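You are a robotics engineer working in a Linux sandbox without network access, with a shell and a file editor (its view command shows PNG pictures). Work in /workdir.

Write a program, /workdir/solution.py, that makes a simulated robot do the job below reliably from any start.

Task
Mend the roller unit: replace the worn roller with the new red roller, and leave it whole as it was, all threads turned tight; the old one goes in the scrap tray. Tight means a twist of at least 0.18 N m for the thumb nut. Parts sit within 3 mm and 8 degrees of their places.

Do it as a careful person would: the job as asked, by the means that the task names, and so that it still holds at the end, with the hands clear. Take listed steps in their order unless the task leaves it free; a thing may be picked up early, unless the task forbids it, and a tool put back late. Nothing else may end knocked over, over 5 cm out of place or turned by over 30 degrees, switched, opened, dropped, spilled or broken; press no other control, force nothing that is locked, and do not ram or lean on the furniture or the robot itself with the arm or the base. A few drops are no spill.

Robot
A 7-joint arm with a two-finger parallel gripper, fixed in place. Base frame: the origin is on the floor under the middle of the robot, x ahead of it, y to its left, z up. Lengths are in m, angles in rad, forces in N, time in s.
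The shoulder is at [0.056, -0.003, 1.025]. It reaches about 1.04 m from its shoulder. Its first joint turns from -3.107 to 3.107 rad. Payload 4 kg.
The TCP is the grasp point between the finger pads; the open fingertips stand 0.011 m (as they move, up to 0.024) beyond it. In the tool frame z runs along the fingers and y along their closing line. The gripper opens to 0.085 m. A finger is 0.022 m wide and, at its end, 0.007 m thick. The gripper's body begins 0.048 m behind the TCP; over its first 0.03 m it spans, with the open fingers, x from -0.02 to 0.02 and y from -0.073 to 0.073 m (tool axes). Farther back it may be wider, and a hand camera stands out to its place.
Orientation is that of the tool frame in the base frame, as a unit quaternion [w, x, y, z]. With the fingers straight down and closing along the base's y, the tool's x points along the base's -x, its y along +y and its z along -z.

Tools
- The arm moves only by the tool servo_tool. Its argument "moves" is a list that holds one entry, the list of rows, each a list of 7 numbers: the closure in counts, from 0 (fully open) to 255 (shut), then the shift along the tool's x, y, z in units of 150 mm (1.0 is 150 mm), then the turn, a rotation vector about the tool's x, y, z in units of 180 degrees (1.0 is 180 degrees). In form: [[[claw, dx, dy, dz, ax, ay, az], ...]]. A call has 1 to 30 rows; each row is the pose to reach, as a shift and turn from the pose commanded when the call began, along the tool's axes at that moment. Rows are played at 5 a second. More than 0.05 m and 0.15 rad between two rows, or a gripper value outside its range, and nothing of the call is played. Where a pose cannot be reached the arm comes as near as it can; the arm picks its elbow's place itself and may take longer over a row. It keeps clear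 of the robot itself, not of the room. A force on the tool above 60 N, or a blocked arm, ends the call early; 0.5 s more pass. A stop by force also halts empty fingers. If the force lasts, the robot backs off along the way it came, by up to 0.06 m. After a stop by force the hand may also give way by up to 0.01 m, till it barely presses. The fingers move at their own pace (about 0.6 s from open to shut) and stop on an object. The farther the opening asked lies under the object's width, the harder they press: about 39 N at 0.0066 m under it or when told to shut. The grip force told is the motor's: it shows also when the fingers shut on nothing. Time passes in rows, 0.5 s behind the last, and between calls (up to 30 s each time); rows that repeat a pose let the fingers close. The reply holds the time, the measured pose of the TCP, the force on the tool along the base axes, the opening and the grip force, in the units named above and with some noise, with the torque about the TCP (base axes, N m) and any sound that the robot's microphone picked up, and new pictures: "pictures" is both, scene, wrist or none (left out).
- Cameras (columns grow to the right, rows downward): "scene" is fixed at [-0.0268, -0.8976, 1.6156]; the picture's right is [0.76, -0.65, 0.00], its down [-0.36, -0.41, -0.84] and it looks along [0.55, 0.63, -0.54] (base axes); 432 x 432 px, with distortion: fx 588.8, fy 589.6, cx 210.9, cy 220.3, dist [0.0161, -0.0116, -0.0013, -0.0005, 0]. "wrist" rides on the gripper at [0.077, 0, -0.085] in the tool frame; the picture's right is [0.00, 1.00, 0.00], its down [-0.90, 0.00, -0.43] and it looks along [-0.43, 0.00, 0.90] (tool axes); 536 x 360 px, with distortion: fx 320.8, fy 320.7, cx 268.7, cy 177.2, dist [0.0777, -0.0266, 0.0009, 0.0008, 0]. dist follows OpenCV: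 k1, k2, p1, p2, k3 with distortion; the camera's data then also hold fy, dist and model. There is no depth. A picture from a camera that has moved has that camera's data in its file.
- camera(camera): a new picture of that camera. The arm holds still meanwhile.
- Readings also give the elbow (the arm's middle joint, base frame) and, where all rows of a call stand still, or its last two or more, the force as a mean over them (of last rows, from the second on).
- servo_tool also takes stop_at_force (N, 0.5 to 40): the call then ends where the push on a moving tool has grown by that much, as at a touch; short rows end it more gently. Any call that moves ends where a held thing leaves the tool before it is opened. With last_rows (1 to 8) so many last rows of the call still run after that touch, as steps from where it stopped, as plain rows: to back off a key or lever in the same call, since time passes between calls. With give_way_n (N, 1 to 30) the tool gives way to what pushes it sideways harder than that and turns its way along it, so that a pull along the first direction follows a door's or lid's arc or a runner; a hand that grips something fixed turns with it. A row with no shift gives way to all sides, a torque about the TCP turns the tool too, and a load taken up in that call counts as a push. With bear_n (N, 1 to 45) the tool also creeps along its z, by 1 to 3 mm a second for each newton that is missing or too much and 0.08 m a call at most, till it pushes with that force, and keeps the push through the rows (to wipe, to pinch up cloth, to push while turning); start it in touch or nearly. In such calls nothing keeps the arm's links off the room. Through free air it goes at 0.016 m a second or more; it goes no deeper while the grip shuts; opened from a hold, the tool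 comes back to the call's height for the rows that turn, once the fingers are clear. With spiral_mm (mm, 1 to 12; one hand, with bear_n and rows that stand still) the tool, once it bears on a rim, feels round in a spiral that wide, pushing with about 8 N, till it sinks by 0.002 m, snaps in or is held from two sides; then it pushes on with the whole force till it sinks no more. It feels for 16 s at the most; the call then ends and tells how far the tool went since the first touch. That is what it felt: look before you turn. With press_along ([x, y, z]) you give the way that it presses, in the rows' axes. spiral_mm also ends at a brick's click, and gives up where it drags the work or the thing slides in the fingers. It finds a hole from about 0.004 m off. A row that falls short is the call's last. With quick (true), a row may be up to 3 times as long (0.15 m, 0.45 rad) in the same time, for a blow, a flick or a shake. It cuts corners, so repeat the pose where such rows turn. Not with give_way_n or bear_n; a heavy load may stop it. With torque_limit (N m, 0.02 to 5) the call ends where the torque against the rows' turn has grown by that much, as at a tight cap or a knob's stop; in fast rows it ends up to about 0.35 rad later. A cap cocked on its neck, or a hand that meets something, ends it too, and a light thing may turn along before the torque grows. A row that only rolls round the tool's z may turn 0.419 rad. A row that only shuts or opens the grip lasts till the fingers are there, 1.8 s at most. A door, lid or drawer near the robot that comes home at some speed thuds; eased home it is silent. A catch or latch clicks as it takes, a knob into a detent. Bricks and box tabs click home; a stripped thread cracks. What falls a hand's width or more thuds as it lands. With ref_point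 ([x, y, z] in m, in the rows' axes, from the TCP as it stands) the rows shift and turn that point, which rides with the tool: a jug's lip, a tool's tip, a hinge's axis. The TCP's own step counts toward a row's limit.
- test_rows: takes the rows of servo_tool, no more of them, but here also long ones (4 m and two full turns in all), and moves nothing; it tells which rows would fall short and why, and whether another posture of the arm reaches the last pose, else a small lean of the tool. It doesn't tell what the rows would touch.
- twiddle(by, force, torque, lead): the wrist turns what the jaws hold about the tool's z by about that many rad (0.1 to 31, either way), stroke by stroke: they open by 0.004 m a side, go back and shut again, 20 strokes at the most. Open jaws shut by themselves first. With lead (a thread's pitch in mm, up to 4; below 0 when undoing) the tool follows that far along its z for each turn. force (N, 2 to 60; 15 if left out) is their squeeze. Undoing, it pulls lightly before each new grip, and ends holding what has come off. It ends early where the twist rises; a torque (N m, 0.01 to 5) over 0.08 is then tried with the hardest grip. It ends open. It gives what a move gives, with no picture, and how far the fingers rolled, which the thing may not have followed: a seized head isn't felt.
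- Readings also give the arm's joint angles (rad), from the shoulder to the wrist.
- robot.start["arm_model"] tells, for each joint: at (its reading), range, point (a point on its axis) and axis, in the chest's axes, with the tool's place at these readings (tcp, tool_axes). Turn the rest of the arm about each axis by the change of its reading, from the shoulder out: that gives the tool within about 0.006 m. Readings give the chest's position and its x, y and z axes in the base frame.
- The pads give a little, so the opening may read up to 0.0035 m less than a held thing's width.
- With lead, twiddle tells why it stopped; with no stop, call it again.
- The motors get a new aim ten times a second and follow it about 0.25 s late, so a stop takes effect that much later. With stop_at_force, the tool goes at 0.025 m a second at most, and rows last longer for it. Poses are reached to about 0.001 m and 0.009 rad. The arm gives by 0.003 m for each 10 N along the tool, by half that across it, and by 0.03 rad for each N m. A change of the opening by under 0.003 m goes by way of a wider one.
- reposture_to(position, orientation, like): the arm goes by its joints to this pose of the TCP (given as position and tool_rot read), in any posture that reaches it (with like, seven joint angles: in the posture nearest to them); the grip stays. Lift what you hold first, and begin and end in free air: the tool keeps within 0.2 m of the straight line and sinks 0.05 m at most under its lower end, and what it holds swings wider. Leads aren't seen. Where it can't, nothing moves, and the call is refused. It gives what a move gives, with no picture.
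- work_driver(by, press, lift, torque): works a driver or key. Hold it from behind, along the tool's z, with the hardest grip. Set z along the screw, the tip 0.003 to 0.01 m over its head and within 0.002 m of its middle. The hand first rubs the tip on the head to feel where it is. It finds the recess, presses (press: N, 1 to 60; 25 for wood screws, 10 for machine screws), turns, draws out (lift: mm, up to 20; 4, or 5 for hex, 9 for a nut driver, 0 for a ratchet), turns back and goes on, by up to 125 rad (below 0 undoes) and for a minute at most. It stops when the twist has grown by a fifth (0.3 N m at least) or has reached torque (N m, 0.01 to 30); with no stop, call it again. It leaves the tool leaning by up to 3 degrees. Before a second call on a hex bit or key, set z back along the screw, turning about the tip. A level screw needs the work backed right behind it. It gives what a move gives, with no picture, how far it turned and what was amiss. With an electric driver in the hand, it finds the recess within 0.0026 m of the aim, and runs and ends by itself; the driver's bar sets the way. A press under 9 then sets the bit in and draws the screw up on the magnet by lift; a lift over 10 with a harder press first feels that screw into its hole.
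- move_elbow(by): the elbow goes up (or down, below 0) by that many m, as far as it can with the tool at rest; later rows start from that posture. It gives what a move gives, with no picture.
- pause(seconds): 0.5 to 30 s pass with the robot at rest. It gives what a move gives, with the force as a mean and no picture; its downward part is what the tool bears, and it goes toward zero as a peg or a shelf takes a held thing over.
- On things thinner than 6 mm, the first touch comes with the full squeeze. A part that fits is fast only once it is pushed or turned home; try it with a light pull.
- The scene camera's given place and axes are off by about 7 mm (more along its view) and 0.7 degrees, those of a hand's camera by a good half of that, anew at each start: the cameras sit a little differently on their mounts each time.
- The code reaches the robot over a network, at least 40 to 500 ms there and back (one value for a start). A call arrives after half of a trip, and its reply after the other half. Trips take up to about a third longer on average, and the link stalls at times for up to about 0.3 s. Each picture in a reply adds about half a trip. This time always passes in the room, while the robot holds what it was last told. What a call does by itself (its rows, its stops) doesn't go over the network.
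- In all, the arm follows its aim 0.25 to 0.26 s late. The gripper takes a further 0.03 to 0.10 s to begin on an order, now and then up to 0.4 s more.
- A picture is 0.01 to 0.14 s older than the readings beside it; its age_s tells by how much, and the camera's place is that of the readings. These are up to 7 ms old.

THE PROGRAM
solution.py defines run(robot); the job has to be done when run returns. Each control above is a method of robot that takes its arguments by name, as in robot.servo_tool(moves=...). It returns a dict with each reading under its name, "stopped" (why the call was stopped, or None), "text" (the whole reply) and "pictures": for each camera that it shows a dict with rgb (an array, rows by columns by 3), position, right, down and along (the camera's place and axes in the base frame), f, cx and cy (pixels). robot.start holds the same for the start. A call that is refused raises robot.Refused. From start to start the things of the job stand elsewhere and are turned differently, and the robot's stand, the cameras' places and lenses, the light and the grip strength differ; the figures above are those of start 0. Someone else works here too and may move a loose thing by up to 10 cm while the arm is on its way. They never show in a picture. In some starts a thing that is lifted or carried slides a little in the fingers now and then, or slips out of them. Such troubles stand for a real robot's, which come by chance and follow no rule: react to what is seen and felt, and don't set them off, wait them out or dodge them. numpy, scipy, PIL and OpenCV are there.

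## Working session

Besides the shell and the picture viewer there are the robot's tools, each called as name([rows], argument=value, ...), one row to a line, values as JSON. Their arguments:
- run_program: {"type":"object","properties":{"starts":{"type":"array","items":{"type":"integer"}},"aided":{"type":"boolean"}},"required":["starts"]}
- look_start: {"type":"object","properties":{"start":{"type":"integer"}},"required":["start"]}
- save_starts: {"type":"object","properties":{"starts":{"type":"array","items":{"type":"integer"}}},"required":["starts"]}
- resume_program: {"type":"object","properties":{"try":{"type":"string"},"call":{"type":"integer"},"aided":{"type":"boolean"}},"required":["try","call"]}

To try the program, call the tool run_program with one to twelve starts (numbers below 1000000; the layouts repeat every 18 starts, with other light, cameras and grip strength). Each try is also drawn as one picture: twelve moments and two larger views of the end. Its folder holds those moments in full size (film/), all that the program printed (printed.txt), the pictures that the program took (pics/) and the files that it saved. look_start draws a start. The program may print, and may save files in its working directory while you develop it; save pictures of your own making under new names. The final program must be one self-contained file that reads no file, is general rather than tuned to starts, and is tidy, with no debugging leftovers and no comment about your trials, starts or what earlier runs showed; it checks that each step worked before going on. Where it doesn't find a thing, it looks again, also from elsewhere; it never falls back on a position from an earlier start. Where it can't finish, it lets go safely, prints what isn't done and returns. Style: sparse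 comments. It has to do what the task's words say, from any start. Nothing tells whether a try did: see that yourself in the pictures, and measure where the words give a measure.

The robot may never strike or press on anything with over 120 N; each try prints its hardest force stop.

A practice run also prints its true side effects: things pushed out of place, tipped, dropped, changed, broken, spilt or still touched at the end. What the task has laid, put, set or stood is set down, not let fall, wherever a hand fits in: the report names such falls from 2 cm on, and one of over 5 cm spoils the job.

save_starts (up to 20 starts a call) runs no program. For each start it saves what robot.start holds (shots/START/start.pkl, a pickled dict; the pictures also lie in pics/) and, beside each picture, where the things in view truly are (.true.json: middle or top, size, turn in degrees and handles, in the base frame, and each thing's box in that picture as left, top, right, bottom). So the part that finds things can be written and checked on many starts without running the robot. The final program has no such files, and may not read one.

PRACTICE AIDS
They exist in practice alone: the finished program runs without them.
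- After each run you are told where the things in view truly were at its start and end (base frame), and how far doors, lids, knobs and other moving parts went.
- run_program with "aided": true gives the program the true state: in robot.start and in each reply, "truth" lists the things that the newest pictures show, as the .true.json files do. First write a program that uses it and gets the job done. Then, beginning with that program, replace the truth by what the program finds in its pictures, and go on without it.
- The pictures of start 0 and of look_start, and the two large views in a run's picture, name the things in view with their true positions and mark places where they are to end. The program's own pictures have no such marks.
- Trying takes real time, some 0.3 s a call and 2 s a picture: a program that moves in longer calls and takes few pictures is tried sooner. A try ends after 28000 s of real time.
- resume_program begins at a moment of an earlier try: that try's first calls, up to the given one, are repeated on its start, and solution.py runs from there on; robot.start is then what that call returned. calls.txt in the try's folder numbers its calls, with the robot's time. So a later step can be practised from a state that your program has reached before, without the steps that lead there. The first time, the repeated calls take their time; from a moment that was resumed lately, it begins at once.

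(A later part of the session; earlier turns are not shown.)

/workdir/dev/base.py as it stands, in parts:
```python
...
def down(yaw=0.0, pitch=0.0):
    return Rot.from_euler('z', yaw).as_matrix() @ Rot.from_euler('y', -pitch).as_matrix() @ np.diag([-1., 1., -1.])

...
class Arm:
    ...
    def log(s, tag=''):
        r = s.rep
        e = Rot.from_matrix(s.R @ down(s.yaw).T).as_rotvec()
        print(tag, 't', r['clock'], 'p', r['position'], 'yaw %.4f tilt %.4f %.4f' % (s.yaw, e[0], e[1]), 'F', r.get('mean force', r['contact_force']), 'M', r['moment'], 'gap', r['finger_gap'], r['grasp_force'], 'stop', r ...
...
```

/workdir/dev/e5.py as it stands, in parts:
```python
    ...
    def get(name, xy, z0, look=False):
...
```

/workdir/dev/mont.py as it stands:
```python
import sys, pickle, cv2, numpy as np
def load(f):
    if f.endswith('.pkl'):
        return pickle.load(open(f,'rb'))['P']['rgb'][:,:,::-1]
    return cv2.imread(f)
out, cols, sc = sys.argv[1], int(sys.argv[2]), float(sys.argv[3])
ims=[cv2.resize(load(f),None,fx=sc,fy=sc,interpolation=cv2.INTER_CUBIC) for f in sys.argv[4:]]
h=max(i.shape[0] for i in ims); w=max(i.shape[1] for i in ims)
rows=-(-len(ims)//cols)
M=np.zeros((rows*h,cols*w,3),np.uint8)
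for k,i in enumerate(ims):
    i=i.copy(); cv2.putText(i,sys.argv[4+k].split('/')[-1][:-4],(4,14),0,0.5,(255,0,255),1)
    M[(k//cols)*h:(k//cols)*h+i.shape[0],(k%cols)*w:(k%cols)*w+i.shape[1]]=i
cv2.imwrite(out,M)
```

```bash
cd /workdir; for s in 5 7 17; do echo == $s; grep -v "^MOVED" runs/006_start$s/log.txt | head -75 | sed -E 's/ tilt [^F]*F/ F/; s/stopped in row ([0-9]+): the force on the tool changed.*/TOUCH/; s/ stop None//' | cut -c1-150 | grep -E "^pull|put nut|LOST|lifted|short" | head -14; done; python3 dev/mont.py /tmp/b.png 3 1.0 runs/006_start{5,7,17}/00[89]_held_nut.pkl runs/006_start3/lostscene*.pkl runs/006_start3/*lost_sleeveB.pkl runs/006_start3/*_over_red.pkl; ls runs/006_start3/*.pkl | head -62 | xargs -n1 basename | tr '\n' ' '
```

```text
== 5
pull t 107.8 p [0.5595, -0.1113, 0.8835] yaw 5.6106 F [-1.91, 3.05, -4.1] M [-0.01, 0.12, -0.02] gap 0.028 43.9
pull t 121.2 p [0.5589, -0.1113, 0.8858] yaw 5.6017 F [-0.15, 0.17, -0.26] M [0.02, -0.02, 0.0] gap 0.0269 43.9
put nutA t 133.4 p [0.4702, -0.1, 0.7705] yaw 1.5708 F [-1.9, 0.4, 1.8] M [-0.01, -0.15, 0.02] gap 0.0269 44.4 stop TOUCH
pull t 218.5 p [0.5607, -0.288, 0.8846] yaw 5.6062 F [-0.81, 2.92, -0.63] M [-0.09, 0.05, 0.0] gap 0.0281 43.4
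LOST nutB t 228.9 p [0.4691, -0.2971, 0.7741] yaw 1.5680 F [0.3, -0.6, -0.8] M [-0.01, 0.0, -0.07] gap 0.0003 33.4
lifted t 240.5 p [0.5594, -0.2015, 0.8932] yaw 1.5765 F [1.6, -2.8, -7.7] M [0.51, -0.06, 0.18] gap 0.0162 43.8
LOST guard t 243.8 p [0.4417, -0.2228, 0.833] yaw 1.5902 F [-11.1, 5.6, -2.8] M [0.06, 0.12, -0.08] gap 0.0 34.4 stop stopped in row 4: the force on t
lifted t 256.5 p [0.5599, -0.1127, 0.8943] yaw 1.5708 F [-0.7, -0.4, 0.1] M [-0.01, 0.01, 0.01] gap 0.0152 43.8
lifted t 271.9 p [0.5618, -0.2866, 0.8675] yaw 1.5694 F [6.3, 3.9, -3.7] M [0.04, 0.45, 0.0] gap 0.031 38.7
lifted t 286.0 p [0.5586, -0.2061, 0.883] yaw 1.5736 F [2.1, -7.8, -10.5] M [0.04, -0.13, 0.22] gap 0.056 42.7
LOST plate t 289.2 p [0.3316, -0.2189, 0.7658] yaw 1.5680 F [-0.6, 0.1, 0.9] M [0.0, -0.03, 0.01] gap 0.0001 34.9
lifted t 301.8 p [0.5583, -0.1565, 0.8906] yaw 1.5765 F [0.0, 0.2, -0.7] M [0.02, 0.02, 0.01] gap 0.0174 43.9
lifted t 318.7 p [0.56, -0.1557, 0.9162] yaw 1.5694 F [1.1, 0.4, -1.3] M [0.01, -0.02, -0.02] gap 0.0314 43.8
lifted t 338.5 p [0.6385, -0.3562, 0.8213] yaw 1.5722 F [0.4, 0.1, 0.6] M [0.01, 0.02, 0.01] gap 0.0318 43.1
== 7
pull t 124.4 p [0.71, 0.0884, 0.8824] yaw 5.6106 F [0.15, 2.61, 0.31] M [-0.01, 0.05, 0.01] gap 0.0281 39.6
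LOST nutA t 135.0 p [0.62, 0.1007, 0.7753] yaw 1.5680 F [-0.7, 0.3, -0.1] M [-0.02, -0.03, 0.0] gap 0.0 30.8
pull t 228.4 p [0.7095, -0.0873, 0.8835] yaw 5.5998 F [1.62, 2.72, -1.55] M [-0.03, 0.05, -0.01] gap 0.0278 39.5
pull t 242.4 p [0.71, -0.0879, 0.8871] yaw 5.6024 F [0.01, 0.0, -0.28] M [0.0, -0.01, 0.01] gap 0.0274 39.4
put nutB t 255.4 p [0.6195, -0.1007, 0.7695] yaw 1.5722 F [0.8, -0.5, 0.4] M [-0.01, -0.03, 0.02] gap 0.0267 39.6 stop TOUCH
lifted t 267.1 p [0.7094, 0.0022, 0.895] yaw 1.5736 F [0.0, 3.0, -7.4] M [-0.42, -0.05, -0.06] gap 0.0162 40.1
LOST guard t 270.6 p [0.5596, -0.0204, 0.7763] yaw 1.5651 F [-1.1, -0.2, 0.2] M [0.05, -0.03, 0.02] gap 0.0003 31.7
lifted t 284.4 p [0.71, 0.0874, 0.8678] yaw 1.5694 F [2.8, 0.4, 5.4] M [0.02, 0.78, 0.01] gap 0.0277 40.0
lifted t 301.1 p [0.7094, -0.0869, 0.8909] yaw 1.5680 F [0.1, 0.2, 0.4] M [0.02, -0.02, 0.02] gap 0.0152 39.8
lifted t 316.8 p [0.7087, 0.0054, 0.8822] yaw 1.5708 F [1.7, 6.3, -9.8] M [-0.05, -0.08, -0.1] gap 0.0557 39.7
LOST plate t 320.4 p [0.4828, -0.0193, 0.7663] yaw 1.5680 F [-1.0, -0.2, -0.7] M [0.0, -0.07, -0.01] gap 0.0001 32.2
lifted t 333.9 p [0.7097, 0.0444, 0.8913] yaw 1.5623 F [0.8, -0.1, 0.1] M [0.0, -0.03, -0.02] gap 0.0 0.1
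lifted t 362.2 p [0.7088, 0.0432, 0.8834] yaw 1.5764 F [-1.0, -0.1, 0.5] M [-0.01, 0.01, 0.0] gap 0.0002 29.0 stop stopped in row 11: the held thing l
LOST worn t 366.9 p [0.728, 0.2748, 0.8685] yaw 1.5680 F [-0.5, -0.2, 0.0] M [0.0, -0.01, -0.01] gap 0.0002 28.3
== 17
pull t 119.0 p [0.6597, -0.0116, 0.8831] yaw 5.6087 F [1.62, 1.2, -3.47] M [-0.03, -0.03, 0.04] gap 0.0279 44.9
pull t 133.3 p [0.66, -0.0124, 0.8864] yaw 5.6024 F [-0.05, 0.36, -0.18] M [-0.01, 0.03, 0.02] gap 0.0274 44.7
put nutA t 147.3 p [0.5692, -0.0007, 0.7689] yaw 1.5708 F [0.3, -1.2, 0.9] M [-0.04, -0.03, 0.02] gap 0.0274 44.6 stop TOUCH
pull t 240.1 p [0.6602, -0.1878, 0.8829] yaw 5.6106 F [2.9, 1.97, -0.84] M [-0.08, 0.02, 0.05] gap 0.0282 45.0
LOST nutB t 251.3 p [0.5702, -0.1991, 0.7736] yaw 1.5708 F [-0.8, -0.2, 0.1] M [0.01, -0.02, -0.03] gap 0.0002 33.9
lifted t 267.0 p [0.6598, -0.101, 0.8924] yaw 1.5680 F [-0.6, -0.7, -8.6] M [0.47, 0.02, -0.01] gap 0.016 44.7
LOST guard t 271.0 p [0.5209, -0.125, 0.804] yaw 1.5615 F [3.3, -2.2, 50.2] M [-0.62, -0.35, -0.01] gap 0.0 36.2
lifted t 285.9 p [0.6608, -0.0141, 0.8928] yaw 1.5694 F [-0.5, 0.9, 0.0] M [0.01, 0.02, -0.01] gap 0.0154 44.9
lifted t 303.8 p [0.6601, -0.1879, 0.8727] yaw 1.5708 F [4.5, -1.6, -18.7] M [0.0, -0.34, -0.04] gap 0.0278 43.3
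lifted t 320.4 p [0.6593, -0.1049, 0.8832] yaw 1.5694 F [1.1, -6.7, -11.7] M [0.07, -0.07, 0.16] gap 0.0558 44.5
LOST plate t 324.3 p [0.4313, -0.1199, 0.7682] yaw 1.5736 F [-1.2, 1.2, -0.1] M [-0.02, -0.04, 0.01] gap 0.0 35.4
lifted t 339.8 p [0.6596, -0.0558, 0.8915] yaw 1.5680 F [0.5, 0.6, 0.4] M [0.03, 0.01, -0.05] gap 0.017 44.1
lifted t 359.5 p [0.6604, -0.0561, 0.9177] yaw 1.5708 F [-0.3, -0.4, -1.5] M [0.01, 0.02, 0.0] gap 0.0312 43.9
lifted t 384.7 p [0.5214, -0.3749, 0.8218] yaw 1.5680 F [0.0, 0.1, -0.3] M [-0.03, -0.01, -0.02] gap 0.0319 44.2
001_overA.pkl 002_overB.pkl 003_overC.pkl 004_cal.pkl 005_cal.pkl 006_cal.pkl 007_cal.pkl 008_held_nut.pkl 009_held_nut.pkl 010_above_guard.pkl 011_held_guard.pkl 012_above_sleeveA.pkl 013_held_sleeveA.pkl 014_above_sleeveB.pkl 015_held_sleeveB.pkl 016_above_plate.pkl 017_held_plate.pkl 018_above_collar.pkl 019_held_collar.pkl 020_above_worn.pkl 021_held_worn.pkl 022_tray.pkl 023_far_red.pkl 024_above_red.pkl 025_held_red.pkl 026_over_red.pkl 027_seated_red.pkl 028_far_collar.pkl 029_far_collar.pkl 030_above_collar.pkl 031_held_collar.pkl 032_over_collar.pkl 033_seated_collar.pkl 034_far_plate.pkl 035_far_plate.pkl 036_above_plate.pkl 037_held_plate.pkl 038_over_plate.pkl 039_seated_plate.pkl 040_far_sleeveA.pkl 041_far_sleeveA.pkl 042_above_sleeveA.pkl 043_held_sleeveA.pkl 044_over_sleeveA.pkl 045_stuck_sleeveA.pkl 046_seated_sleeveA.pkl 047_far_sleeveB.pkl 048_far_sleeveB.pkl 049_above_sleeveB.pkl 050_held_sleeveB.pkl 051_over_sleeveB.pkl 052_lost_sleeveB.pkl 053_far_sleeveB.pkl 054_far_sleeveB.pkl 055_far_sleeveB.pkl 056_above_sleeveB.pkl 057_far_sleeveB.pkl 058_far_sleeveB.pkl 059_far_sleeveB.pkl 060_above_sleeveB.pkl 061_far_sleeveB.pkl 062_far_sleeveB.pkl 
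```

View /tmp/b.png

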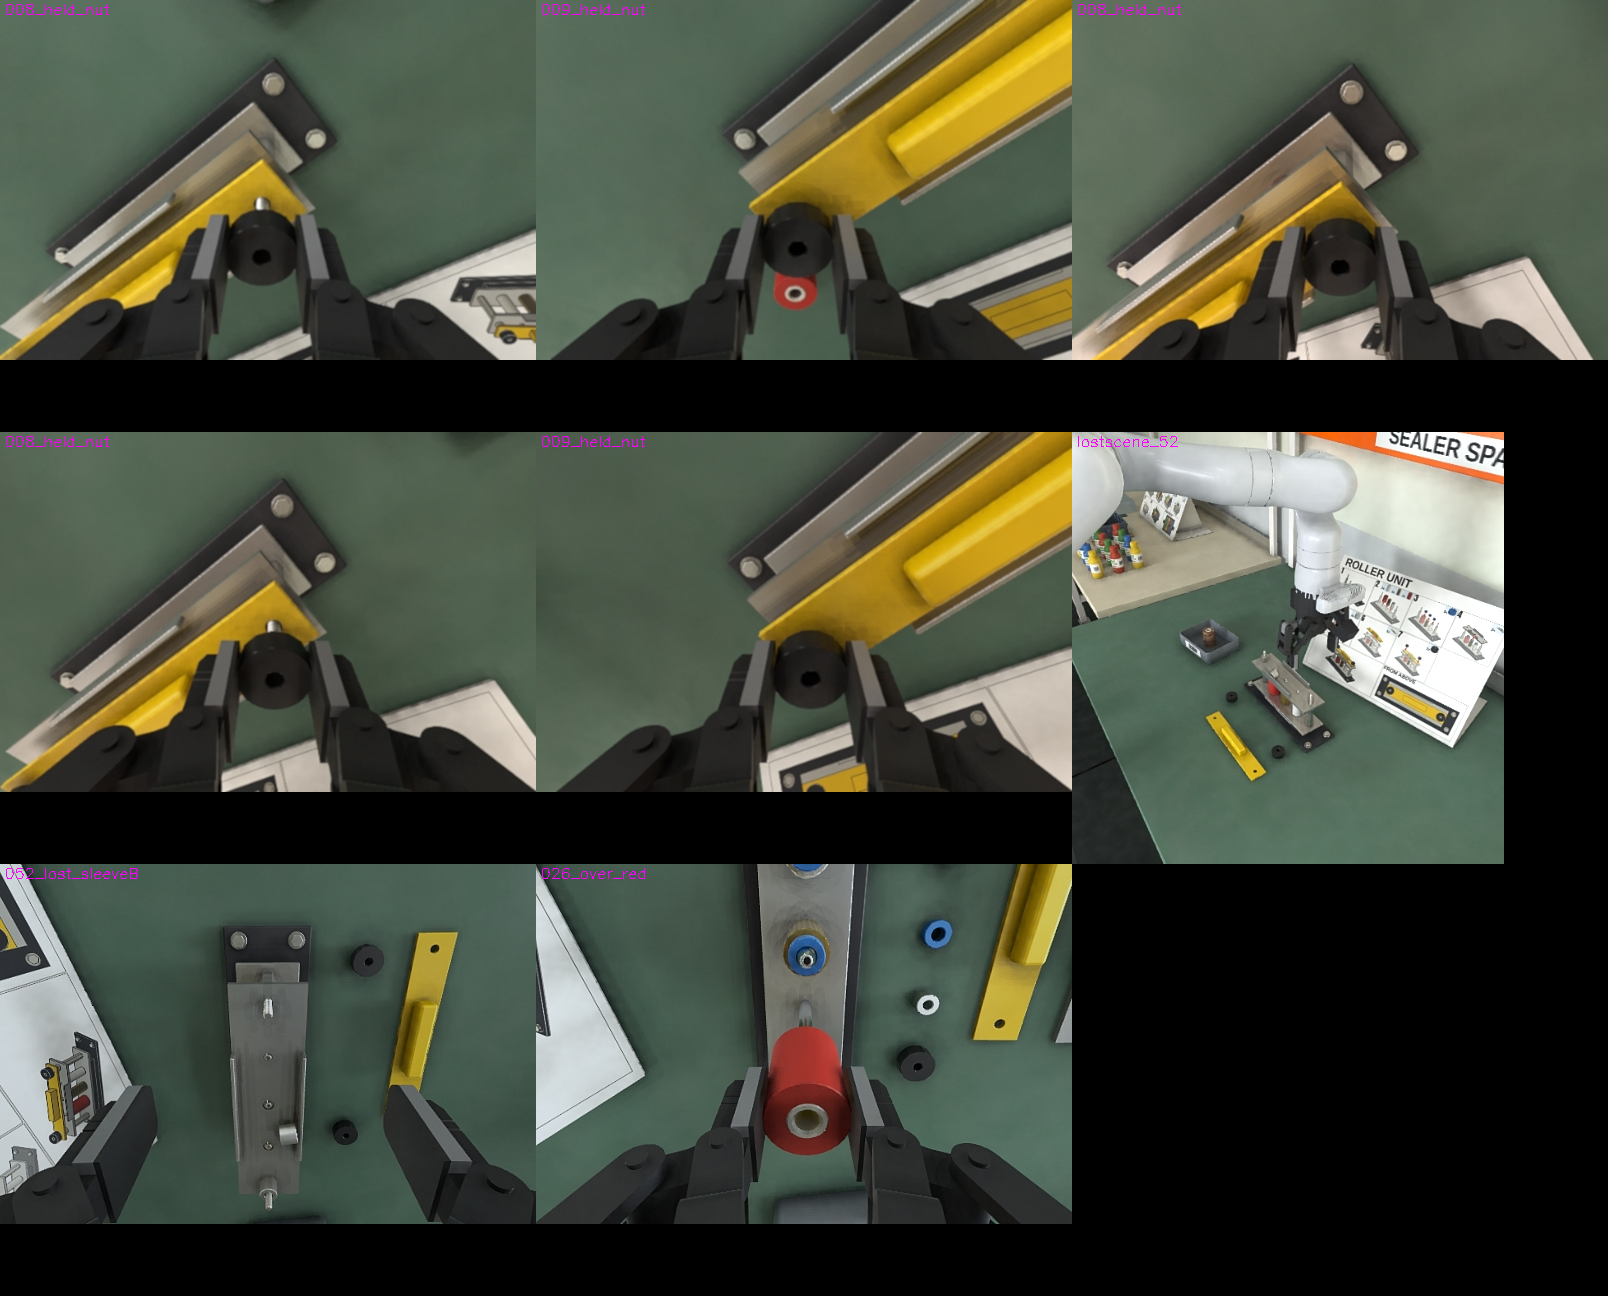

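```bash
cd /workdir; for s in 3 5 7 17; do echo == $s; head -150 runs/006_start$s/log.txt | sed -E 's/ yaw [^F]*F/ F/; s/stopped in row ([0-9]+): the force on the tool changed.*/TOUCH/; s/ stop None//; s/ M \[[^]]*\]//; s/ t [0-9.]+//' | cut -c1-130 | grep -E "^put [gspcw]|^down|^spiral|^LOST [rc]" | head -12; done; python3 dev/mont.py /tmp/b.png 3 1.0 runs/006_start{3,5,17}/00[123]_over?.pkl
```

```text
== 3
put guard p [0.5085, -0.0703, 0.7722] F [-0.5, 0.3, 0.3] gap 0.0157 28.6 stop TOUCH
put sleeveA p [0.5689, -0.0012, 0.7735] F [-0.6, 0.5, -1.2] gap 0.0154 29.2 stop TOUCH
put sleeveB p [0.5703, -0.0998, 0.7733] F [-0.3, 0.0, -0.2] gap 0.0154 29.0 stop TOUCH
put plate p [0.4359, -0.0698, 0.763] F [0.0, -0.6, 0.9] gap 0.0557 28.9 stop TOUCH
put collar p [0.5704, -0.0503, 0.7671] F [-0.1, 0.2, 1.1] gap 0.017 29.3 stop TOUCH
put worn p [0.6278, 0.2781, 0.7953] F [0.3, 0.1, 0.7] gap 0.0314 29.0 stop TOUCH
down red short 0.0003 p [0.66, -0.0073, 0.8183] F [-0.5, 0.2, 0.0] gap 0.0316 28.5 stop TOUCH
down collar short -0.0002 p [0.6596, -0.0061, 0.8418] F [0.4, 1.1, 4.9] gap 0.0176 29.1
down plate short -0.0001 p [0.6606, -0.0493, 0.8479] F [-0.6, 1.2, 0.6] gap 0.0561 28.2 stop TOUCH
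down sleeveA short 0.0074 p [0.66, 0.0376, 0.8654] F [-0.3, -0.4, 0.3] gap 0.0152 28.7 stop TOUCH
spiral short 0.0069 p [0.6589, 0.0378, 0.8649] F [-1.55, 0.63, 7.34] gap 0.0152 29.2 stop stopped in row 2: it sank and bears agai
down2 short 0.0068 p [0.6593, 0.0379, 0.8648] F [-0.3, -0.2, 0.5] gap 0.0152 28.7 stop TOUCH
== 5
put sleeveA p [0.4692, -0.15, 0.7706] F [-0.8, 0.1, -0.3] gap 0.0152 43.4 stop TOUCH
put sleeveB p [0.5584, -0.2784, 0.8722] F [-1.4, 1.8, 2.2] gap 0.0285 36.3 stop TOUCH
put collar p [0.4698, -0.1983, 0.7649] F [-0.7, 0.5, 0.2] gap 0.0174 43.8 stop TOUCH
put worn p [0.4348, 0.008, 0.7958] F [0.1, 0.6, -0.3] gap 0.0314 44.0 stop TOUCH
down red short -0.0007 p [0.5597, -0.1555, 0.8173] F [0.2, 1.9, 4.7] gap 0.0318 43.7
down collar short 0.0012 p [0.5596, -0.1556, 0.8432] F [1.8, -2.8, 0.8] gap 0.0173 43.7 stop TOUCH
== 7
put sleeveA p [0.7077, 0.0805, 0.8736] F [0.4, 0.2, 1.2] gap 0.0289 39.8 stop TOUCH
put sleeveB p [0.6193, -0.0511, 0.7726] F [-1.7, 1.5, -0.3] gap 0.0152 39.7 stop TOUCH
put collar p [0.6198, -0.0015, 0.8389] F [-3.4, 0.4, 3.8] gap 0.0001 32.6 stop TOUCH
down red short 0.0636 p [0.7103, 0.0444, 0.8816] F [0.8, -0.4, 0.8] gap 0.0315 39.3 stop TOUCH
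spiral short 0.0543 p [0.7118, 0.0372, 0.8723] F [-0.35, -2.01, 6.92] gap 0.0315 39.4 stop stopped in row 2: it sank and bears aga
down2 short 0.0543 p [0.7122, 0.0369, 0.8723] F [-0.3, -0.5, 0.0] gap 0.0315 39.6 stop TOUCH
== 17
put sleeveA p [0.569, -0.0487, 0.772] F [0.0, 0.2, -0.1] gap 0.0154 44.9 stop TOUCH
put sleeveB p [0.6584, -0.1785, 0.8725] F [-0.6, 1.4, -1.1] gap 0.0286 45.1 stop TOUCH
put collar p [0.5668, -0.0905, 0.802] F [-0.8, 0.9, 2.3] gap 0.017 43.8 stop TOUCH
put worn p [0.6202, 0.2002, 0.7959] F [-0.9, 0.0, 0.9] gap 0.0312 44.0 stop TOUCH
down red short 0.0004 p [0.6601, -0.0552, 0.8184] F [0.9, -3.5, 0.5] gap 0.0319 45.2 stop TOUCH
```

View /tmp/b.png

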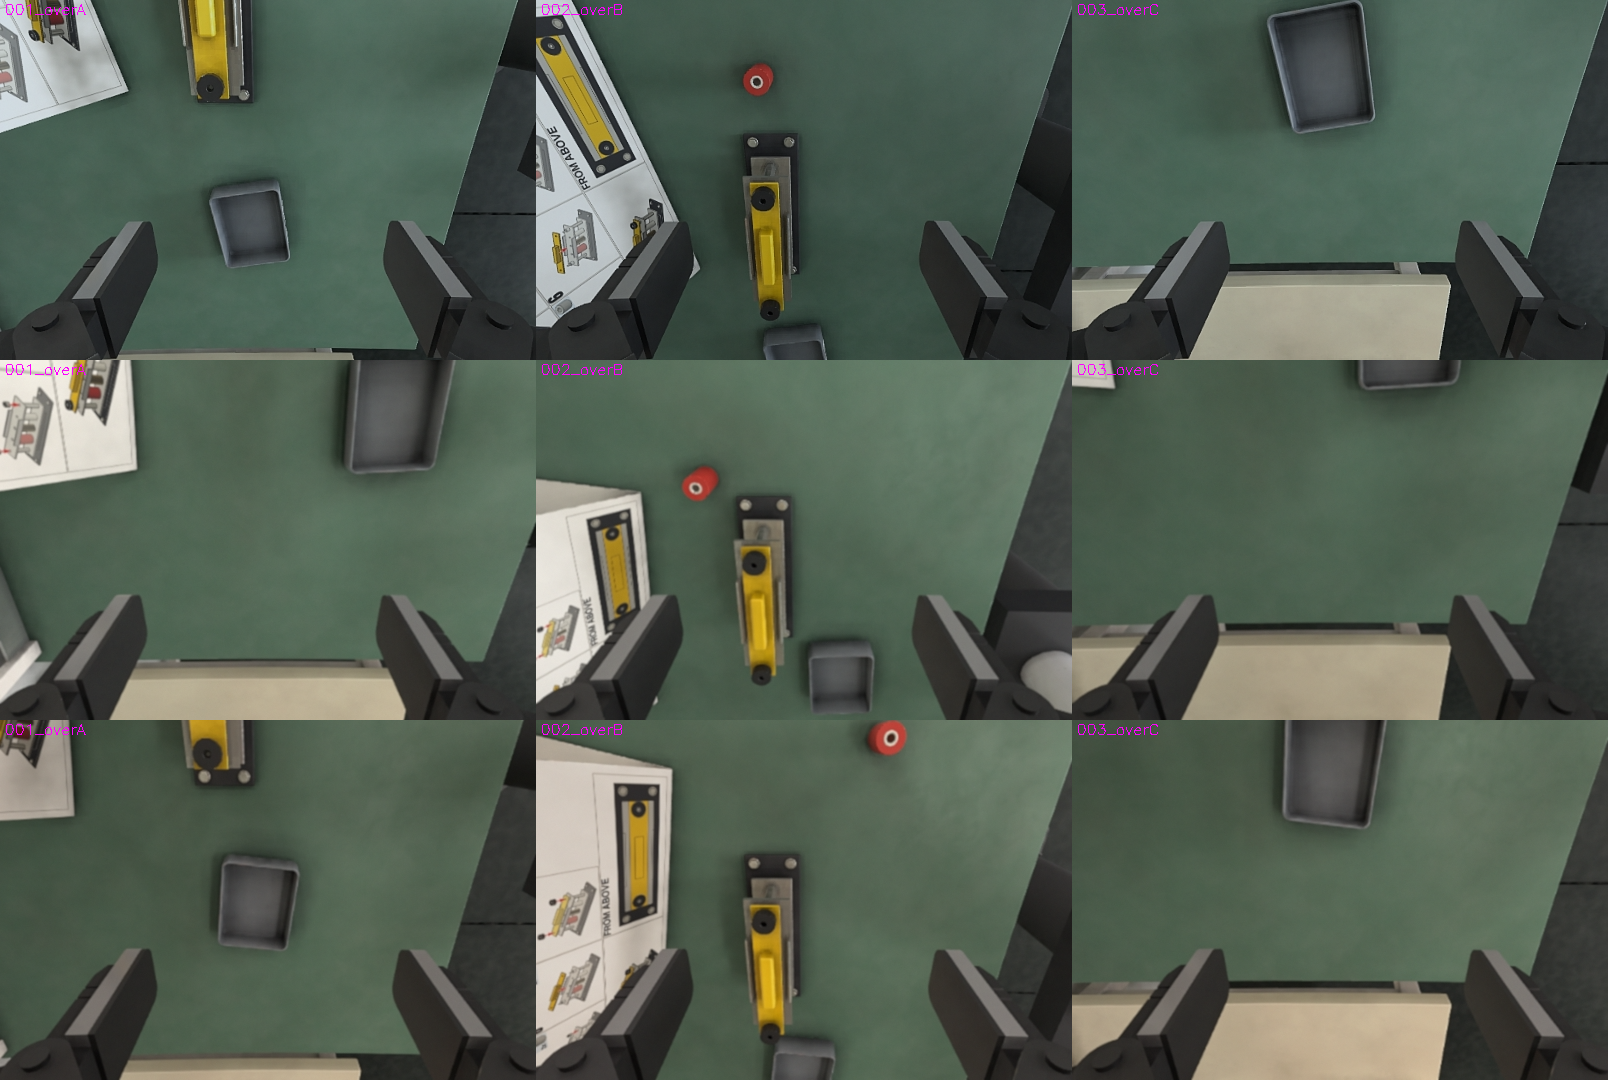

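```bash
cd /workdir/dev && cat > p0_head.py <<'EOF'
"""Replace the worn roller of the roller unit.

The unit is stripped onto the bench and built up again in the leaflet's order.
Parts are found by fitting their outlines to pictures of the hand camera, whose
mounting error is measured on the unit itself.
"""
from dataclasses import dataclass

import cv2
import numpy as np
from scipy.optimize import least_squares
from scipy.spatial.transform import Rotation

PI = np.pi
UP = np.array([0.0, 0.0, 1.0])


def vec(*values):
    return np.array(values, float)


def norm(v):
    return np.linalg.norm(v, axis=-1)


def turn(rotvec):
    return cv2.Rodrigues(np.asarray(rotvec, float))[0]


def spin(angle):
    return turn(UP * angle)


def rotvec_of(matrix):
    return Rotation.from_matrix(matrix).as_rotvec()


def wrap(angle, period=2 * PI):
    return (angle + period / 2) % period - period / 2


def tool_axes(yaw, pitch=0.0):
    """Fingers down. At yaw 0 they close along y; pitch lifts the camera's side."""
    return spin(yaw) @ turn([0, pitch, 0]) @ np.diag([-1.0, 1.0, -1.0])


def fingertip(gap):
    """How far the fingertips stand beyond the TCP."""
    return float(np.interp(gap, [0, 0.016, 0.032, 0.045, 0.057, 0.07, 0.085],
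                           [0.024, 0.0242, 0.0233, 0.0218, 0.0198, 0.0165, 0.011]))


@dataclass
class Pose:
    p: np.ndarray
    R: np.ndarray

    def out(self, local):
        return np.asarray(local) @ self.R.T + self.p

    def into(self, world):
        return (np.asarray(world) - self.p) @ self.R

    def __mul__(self, other):
        return Pose(self.out(other.p), self.R @ other.R)

    def inverse(self):
        return Pose(-self.p @ self.R, self.R.T)

    @property
    def heading(self):
        return float(np.arctan2(self.R[1, 0], self.R[0, 0]))


@dataclass
class Box:
    pose: Pose
    half: np.ndarray

    def distance(self, points):
        d = np.abs(self.pose.into(points)) - self.half
        return norm(np.maximum(d, 0)) + np.minimum(d.max(-1), 0)

    def blocks(self, eye, points):
        a = self.pose.into(eye)
        d = self.pose.into(points) - a + 1e-12
        t0, t1 = (-self.half - a) / d, (self.half - a) / d
        enter, leave = np.minimum(t0, t1).max(-1), np.maximum(t0, t1).min(-1)
        return (enter < leave) & (enter < 1) & (leave > 0)


def box(frame, low, high):
    low, high = np.array(low, float), np.array(high, float)
    return Box(Pose(frame.out((low + high) / 2), frame.R), np.abs(high - low) / 2)


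EOF
cat > p1_view.py <<'EOF'
# ---------------------------------------------------------------- pictures

class View:
    """A picture of the hand camera, with the hand's state when it was taken."""

    def __init__(self, picture, tool, gap, mount):
        self.rgb = picture["rgb"].astype(np.float32)
        self.tool, self.gap = tool, gap
        self.focal = vec(picture["f"], picture.get("fy", picture["f"]))
        self.centre = vec(picture["cx"], picture["cy"])
        self.dist = np.array(picture.get("dist", np.zeros(5)), float)
        u, _, vt = np.linalg.svd(np.array([picture[k] for k in ("right", "down", "along")], float).T)
        self.given = Pose(np.array(picture["position"], float), u @ vt)
        self.correct(mount)
        tone = cv2.GaussianBlur(np.sqrt(self.rgb + 4) * 16, (0, 0), 0.7)
        self.gx = cv2.Scharr(tone, cv2.CV_32F, 1, 0) / 32
        self.gy = cv2.Scharr(tone, cv2.CV_32F, 0, 1) / 32
        xx, yy, xy = (self.gx ** 2).mean(2), (self.gy ** 2).mean(2), (self.gx * self.gy).mean(2)
        self.grain = max(0.8, 3 * float(np.sqrt(np.percentile(xx + yy, 35))))
        self.slant = np.dstack([xx - yy, 2 * xy]) / (xx + yy + self.grain ** 2)[..., None]
        self.colour = self.classify()

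    def classify(self):
        r, g, b = np.log(cv2.GaussianBlur(self.rgb, (0, 0), 1.0) + 6).transpose(2, 0, 1)
        green = (g - r > 0.06) & (g - (r + b) / 2 > 0.075) & (b - g < 0.15)
        level = np.median(g[green]) if green.any() else np.median(g)
        masks = {"bench": green,
                 "yellow": (r - b > 0.8) & (g - b > 0.6) & (r - g > -0.08) & (r - g < 0.5) & (r > level - 0.35),
                 "red": (r - g > 0.6) & (r - b > 0.6) & (g - b < 0.35),
                 "blue": (b - r > 0.5) & (b - g > 0.15),
                 "brown": (r - g > 0.15) & (r - g < 0.6) & (r - b > 0.3) & (g - b < 0.5)}
        plain = ~(green | masks["yellow"] | masks["red"] | masks["blue"])
        masks["grey"] = plain
        masks["black"] = plain & (g < level - 0.1)
        masks["white"] = plain & (g > level + 0.25)
        return {name: mask.astype(np.float32) for name, mask in masks.items()}

    def correct(self, mount):
        self.cam = self.given * Pose(mount[:3], turn(mount[3:]))

    def project(self, points):
        c = self.cam.into(points)
        depth = np.maximum(c[..., 2], 1e-3)
        x, y = np.clip(c[..., 0] / depth, -1.5, 1.5), np.clip(c[..., 1] / depth, -1.5, 1.5)
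        k1, k2, p1, p2, k3 = self.dist
        r2 = x * x + y * y
        k = 1 + r2 * (k1 + r2 * (k2 + r2 * k3))
        return np.stack([x * k + 2 * p1 * x * y + p2 * (r2 + 2 * x * x),
                         y * k + p1 * (r2 + 2 * y * y) + 2 * p2 * x * y], -1) * self.focal + self.centre

    def onto(self, pixels, z):
        """Where the rays through these pixels meet the level z."""
        ideal = (np.asarray(pixels, float).reshape(-1, 1, 2) - self.centre) / self.focal
        xy = cv2.undistortPoints(ideal, np.eye(3), self.dist).reshape(-1, 2)
        rays = np.c_[xy, np.ones(len(xy))] @ self.cam.R.T
        return self.cam.p + rays * ((z - self.cam.p[2]) / np.minimum(rays[:, 2], -0.02))[:, None]

    def sees(self, points, blockers=()):
        uv = self.project(points)
        rows, cols = self.rgb.shape[:2]
        seen = (uv > 3).all(-1) & (uv[..., 0] < cols - 4) & (uv[..., 1] < rows - 4)
        half, tip = self.gap / 2, fingertip(self.gap)
        fingers = [box(self.tool, [-w, side * (half + inner), -0.07], [w, side * (half + outer), tip - back])
                   for side in (-1, 1)
                   for w, inner, outer, back in ((0.0115, -0.0003, 0.008, -0.0005), (0.009, 0, 0.016, 0.006),
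                                                 (0.016, 0, 0.024, 0.04), (0.02, 0, 0.05, 0.05))]
        for blocker in [*fingers, *blockers]:
            seen &= ~blocker.blocks(self.cam.p, points)
        return seen

    def normals(self, points, tangents):
        uv = self.project(points)
        t = self.project(points + tangents * 1e-4) - uv
        t /= norm(t)[..., None] + 1e-12
        return uv, np.stack([-t[..., 1], t[..., 0]], -1)

    def agreement(self, points, tangents):
        """Per point, near 1 where the picture has an edge that runs the same way."""
        uv, n = self.normals(points, tangents)
        s = sample(self.slant, uv)
        return s[..., 0] * (n[..., 0] ** 2 - n[..., 1] ** 2) + s[..., 1] * 2 * n[..., 0] * n[..., 1]

    def share(self, colour, points, blockers=()):
        seen = self.sees(points, blockers)
        return float(sample(self.colour[colour], self.project(points))[seen].mean()) if seen.any() else 0.0

    def find_edges(self, points, tangents, reach):
        """The nearest clear edge across each outline point: pixel, normal, weight."""
        uv, n = self.normals(points, tangents)
        steps = np.arange(-reach - 0.5, reach + 0.6, 0.25)
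        grid = uv[:, None] + steps[None, :, None] * n[:, None]
        gx, gy, nx, ny = sample(self.gx, grid), sample(self.gy, grid), n[:, None, 0:1], n[:, None, 1:2]
        across = ((gx * nx + gy * ny) ** 2).mean(-1)
        along = ((gy * nx - gx * ny) ** 2).mean(-1)
        strength = np.sqrt(across)
        inner = strength[:, 1:-1]
        peak = (inner >= strength[:, :-2]) & (inner > strength[:, 2:]) & (across > 3 * along)[:, 1:-1]
        clear = inner / (inner + 2 * self.grain)
        merit = peak * (inner > 0.7 * self.grain) * clear * np.exp(-0.5 * (steps[1:-1] / reach) ** 2)
        row, best = np.arange(len(uv)), merit.argmax(1) + 1
        a, b, c = (strength[row, best + k] for k in (-1, 0, 1))
        shift = steps[best] + 0.25 * np.clip((a - c) / (2 * (a - 2 * b + c) - 1e-9), -0.5, 0.5)
        return uv + shift[:, None] * n, n, (merit.max(1) > 0) * clear[row, best - 1]


def sample(image, uv):
    flat = np.ascontiguousarray(uv, np.float32).reshape(-1, 2)
    padded = np.zeros((-(-max(len(flat), 1) // 512) * 512, 2), np.float32)
    padded[:len(flat)] = flat
    values = cv2.remap(image, padded.reshape(-1, 512, 2), None, cv2.INTER_LINEAR)
    return values.reshape(len(padded), -1)[:len(flat)].reshape(uv.shape[:-1] + image.shape[2:])


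def circle(radius, z, x=0.0, y=0.0, step=0.0012):
    a = np.linspace(0, 2 * PI, max(12, int(2 * PI * radius / step)), endpoint=False)
    c, s = np.cos(a), np.sin(a)
    return np.c_[x + radius * c, y + radius * s, z + 0 * a, -s, c, 0 * a]


def line(a, b, step=0.003):
    a, b = np.array(a, float), np.array(b, float)
    n = max(2, int(norm(b - a) / step))
    return np.c_[a + np.outer((np.arange(n) + 0.5) / n, b - a), np.tile((b - a) / norm(b - a), (n, 1))]


def slab(half_x, half_y, low, high, eye, step=0.003):
    """Outline of a flat block: the lower edge of a side that faces the eye, else the upper."""
    edges = []
    for sign in (-1, 1):
        z = low if sign * eye[1] > half_y else high
        edges.append(line([-half_x, sign * half_y, z], [half_x, sign * half_y, z], step))
        z = low if sign * eye[0] > half_x else high
        edges.append(line([sign * half_x, -half_y, z], [sign * half_x, half_y, z], step / 2))
    return np.vstack(edges)


def tube(radius, bore, low, high, eye):
    """Visible edges of a tube that stands on the local z axis."""
    edges = []
    for z, facing in ((high, eye[2] > high), (low, eye[2] < low)):
        rim = circle(radius, z)
        edges += [rim, circle(bore, z)] if facing else [rim[rim[:, :2] @ eye[:2] > radius ** 2]]
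    distance = norm(eye[:2])
    if distance > 1.5 * radius:
        for side in (-1, 1):
            a = np.arctan2(eye[1], eye[0]) + side * np.arccos(radius / distance)
            x, y = radius * np.cos(a), radius * np.sin(a)
            edges.append(line([x, y, low], [x, y, high], 0.0018))
    return np.vstack(edges)


def outline_in(view, outline, pose, blockers=()):
    """The outline's points and tangents that the view shows, in the part's frame."""
    edges = outline(pose.into(view.cam.p))
    return edges[view.sees(pose.out(edges[:, :3]), blockers)]


def support(view, outline, pose, blockers=()):
    edges = outline_in(view, outline, pose, blockers)
    if len(edges) < 20:
        return 0.0
    return float(view.agreement(pose.out(edges[:, :3]), edges[:, 3:] @ pose.R.T).mean())


def fit(views, outline, pose, freedom, axes=np.eye(3), blockers=(), reaches=(4, 2.5, 1.5), mount=None):
    """Move a pose, about as far as freedom allows along and about the axes, onto the pictures' edges.

    A mount correction, if given, is refined in place together with it."""
    spread = np.r_[freedom, [0.004] * 3 + [0.01] * 3 if mount is not None else []]

    def moved(x):
        d = x * spread
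        if mount is not None:
            for view in views:
                view.correct(d[6:])
        return Pose(pose.p + axes @ d[:3], turn(axes @ d[3:6]) @ pose.R)

    x = np.r_[np.zeros(6), mount / spread[6:] if mount is not None else []]
    for reach in reaches:
        now, found = moved(x), []
        for view in views:
            edges = outline_in(view, outline, now, blockers)
            if len(edges):
                found.append((view, edges[:, :3],
                              *view.find_edges(now.out(edges[:, :3]), edges[:, 3:] @ now.R.T, reach)))

        def misfit(x):
            now, scale = moved(x), reach / 4
            parts = [x]
            for view, points, pixels, normals, weight in found:
                off = ((view.project(now.out(points)) - pixels) * normals).sum(1) / scale
                parts.append(weight * np.sign(off) * np.sqrt(np.log1p(off ** 2)))
            return np.concatenate(parts)

        x = least_squares(misfit, x, max_nfev=20).x
    if mount is not None:
        mount[:] = (x * spread)[6:]
    return moved(x)


EOF
cat > tools.py <<'EOF'
import pickle, glob, os
def load(f, mount=None):
    d = pickle.load(open(f, 'rb'))
    v = View(d['P'], Pose(d['p'], d['R']), d.get('gap', 0.085), np.zeros(6) if mount is None else mount)
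    v.truth = d.get('truth'); v.name = os.path.basename(f)[:-4]; v.extra = d
    return v
def overlay(v, items, sc=3, crop=None, blockers=()):
    im = cv2.resize(np.clip((v.rgb / 255) ** 0.8 * 255, 0, 255).astype(np.uint8)[:, :, ::-1], None, fx=sc, fy=sc, interpolation=cv2.INTER_CUBIC)
    for outline, pose in items:
        e = outline_in(v, outline, pose, blockers)
        for u in v.project(pose.out(e[:, :3])):
            cv2.circle(im, tuple(int(round(t * 4)) for t in (u + 0.5) * sc - 0.5), 4, (255, 0, 255), -1, cv2.LINE_AA, 2)
    if crop is not None:
        u = (v.project(crop[0]) * sc).astype(int); h = crop[1] * sc
        im = cv2.copyMakeBorder(im, 2000, 2000, 2000, 2000, 0)[u[1] + 2000 - h:u[1] + 2000 + h, u[0] + 2000 - h:u[0] + 2000 + h].copy()
    cv2.putText(im, v.name, (3, 12), 0, 0.45, (0, 255, 255), 1)
    return im
def sheet(ims, cols, out='/tmp/b.png'):
    h = max(i.shape[0] for i in ims); w = max(i.shape[1] for i in ims); rows = -(-len(ims) // cols)
    M = np.zeros((rows * h, cols * w, 3), np.uint8)
    for k, i in enumerate(ims): M[(k // cols) * h:(k // cols) * h + i.shape[0], (k % cols) * w:(k % cols) * w + i.shape[1]] = i
    cv2.imwrite(out, M)
def ortho(v, frame, z, xr, yr, res=0.0002):
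    xs = np.arange(*xr, res); ys = np.arange(*yr, res)
    G = np.stack([*np.meshgrid(xs, ys), np.full((len(ys), len(xs)), z)], -1)
    im = np.clip((np.maximum(sample(v.rgb, v.project(frame.out(G))), 0) / 255) ** 0.7 * 255, 0, 255).astype(np.uint8)[:, :, ::-1].copy()
    for x in np.arange(np.ceil(xr[0] * 100), xr[1] * 100):
        i = int((x / 100 - xr[0]) / res); cv2.line(im, (i, 0), (i, 12), (255, 0, 255)); cv2.putText(im, '%d' % (x * 10), (i - 10, 24), 0, 0.35, (255, 0, 255))
    for y in np.arange(np.ceil(yr[0] * 100), yr[1] * 100):
        i = int((y / 100 - yr[0]) / res); cv2.line(im, (0, i), (12, i), (255, 0, 255)); cv2.putText(im, '%d' % (y * 10), (14, i + 4), 0, 0.35, (255, 0, 255))
    return im
EOF
cat > t1.py <<'EOF'
for f in ('p0_head.py', 'p1_view.py', 'tools.py'): exec(open(f).read())
def unit_outline(eye):
    e = [slab(0.102, 0.017, 0.105, 0.109, eye)]
    e[0] = e[0][np.abs(e[0][:, 0]) < 0.068]
    for x in (-0.088, 0.088):
        e += [circle(0.01375, 0.1258, x), circle(0.003, 0.1258, x)]
    return np.vstack(e)
def slide(v, outline, pose, r=0.008):
    g = np.arange(-r, r, 0.0005); D = np.stack([*np.meshgrid(g, g), np.zeros((len(g), len(g)))], -1).reshape(-1, 3)
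    e = outline_in(v, outline, pose)
    s = v.agreement(pose.out(e[:, :3])[None] + D[:, None], (e[:, 3:] @ pose.R.T)[None]).mean(1)
    return D[s.argmax()], s.max()
sets = {s: sorted(glob.glob(f'../runs/005_start{s}/cal?.pkl')) for s in (0, 1, 2, 3, 5, 10, 11, 14)}
sets.update({100 + s: sorted(glob.glob(f'../runs/006_start{s}/00?_cal.pkl')) for s in (3, 5, 7, 17)})
sets[8] = [f'../runs/002_start8/{n}.pkl' for n in ('top0', 'top1', 'top2', 'side1')] + ['../runs/003_start8/over.pkl', '../runs/003_start8/at.pkl']
res = {}; ims = []
for s, fs in sets.items():
    V = [load(f) for f in fs]
    c = np.array([t for t in V[0].truth if t['name'] == 'finger guard'][0]['centre']); c[2] = 0.74
    pose = Pose(c, spin(PI / 2))
    D = np.array([slide(v, unit_outline, pose)[0] for v in V])
    A = np.vstack([-v.given.R[:2] for v in V]); m = np.linalg.lstsq(np.vstack([A, np.eye(3) * 0.1]), np.r_[D[:, :2].ravel(), 0, 0, 0], rcond=None)[0]
    mount = np.r_[m, 0, 0, 0]
    p = fit(V, unit_outline, pose, [0.01, 0.01, 1e-4, 1e-6, 1e-6, 0.03], mount=mount, reaches=(6, 4, 2.5, 1.5, 1.5))
    print(s, 'err mm', ((p.p - c) * 1000).round(2), 'yaw %.4f' % (p.heading - PI / 2), 'mount', (mount * 1000).round(1), [round(support(v, unit_outline, p), 2) for v in V], round(V[0].grain, 1))
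    res[s] = mount.copy()
    if s in (0, 105): ims += [overlay(V[k], [(unit_outline, p)], 2, (p.out([0.088, 0, 0.12]), 80)) for k in (0, 3 if s == 0 else 1, 4 if s == 0 else 2)]
pickle.dump(res, open('mounts.pkl', 'wb')); sheet(ims, 3)
EOF
time python3 t1.py
```

```text
0 err mm [ 0.72  0.42 -0.01] yaw -0.0022 mount [-0.1 -1.  -5.7 -5.  -2.3 -1.4] [0.92, 0.92, 0.91, 0.84, 0.91] 1.0
1 err mm [ 0.53 -0.03 -0.  ] yaw -0.0006 mount [ 0.  -0.4 -3.5 -3.3  2.6  5.4] [0.9, 0.92, 0.92, 0.89, 0.91] 1.2
2 err mm [-0.75 -0.37 -0.  ] yaw 0.0010 mount [-0.6 -1.1  0.4 -0.7 -1.2 -5.4] [0.92, 0.95, 0.91, 0.9, 0.92] 1.1
3 err mm [-0.84  0.72 -0.  ] yaw 0.0006 mount [-1.   5.1 -1.   2.1  4.3  2.6] [0.91, 0.88, 0.88, 0.9, 0.94] 1.1
5 err mm [-0.64  0.95  0.  ] yaw -0.0039 mount [ 0.7  0.   0.6 -0.7 12.1  4.1] [0.85, 0.94, 0.92, 0.87, 0.91] 1.1
10 err mm [-0.8  -0.53  0.  ] yaw -0.0068 mount [ 2.   3.7  5.2 -3.6  1.2 10.8] [0.9, 0.93, 0.92, 0.89, 0.93] 1.1
11 err mm [-0.57 -0.74  0.  ] yaw 0.0008 mount [ 2.3 -0.6  1.1  2.1  4.2  0.6] [0.89, 0.93, 0.91, 0.89, 0.92] 1.0
14 err mm [ 0.85  0.3  -0.  ] yaw -0.0002 mount [ 2.1 -2.8  0.8 -0.7 -5.  -5.7] [0.92, 0.94, 0.92, 0.89, 0.91] 1.0
103 err mm [-0.97  0.63 -0.  ] yaw 0.0019 mount [-0.9  4.9 -1.2  0.8  4.3  1.9] [0.8, 0.92, 0.92, 0.85] 1.0
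105 err mm [-0.45  0.94  0.  ] yaw -0.0004 mount [1.4 0.6 0.4 1.2 9.4 0.3] [0.86, 0.91, 0.84, 0.92] 1.0
107 err mm [-1.08 -1.16  0.  ] yaw 0.0012 mount [-0.2 -3.5  2.3  2.3  5.5 -0.5] [0.84, 0.89, 0.91, 0.91] 1.0
117 err mm [-0.62  1.23  0.  ] yaw 0.0018 mount [-2.2  2.1  4.1 -7.2  2.7 -4. ] [0.85, 0.9, 0.92, 0.92] 1.0
8 err mm [-0.57 -0.44 -0.07] yaw 0.0001 mount [ 3.1  0.2 -1.1  1.5 -0.5  2.2] [0.85, 0.82, 0.85, 0.7, 0.92, 0.85] 1.2
real	0m15.181s
user	0m23.169s
sys	0m1.069s
```

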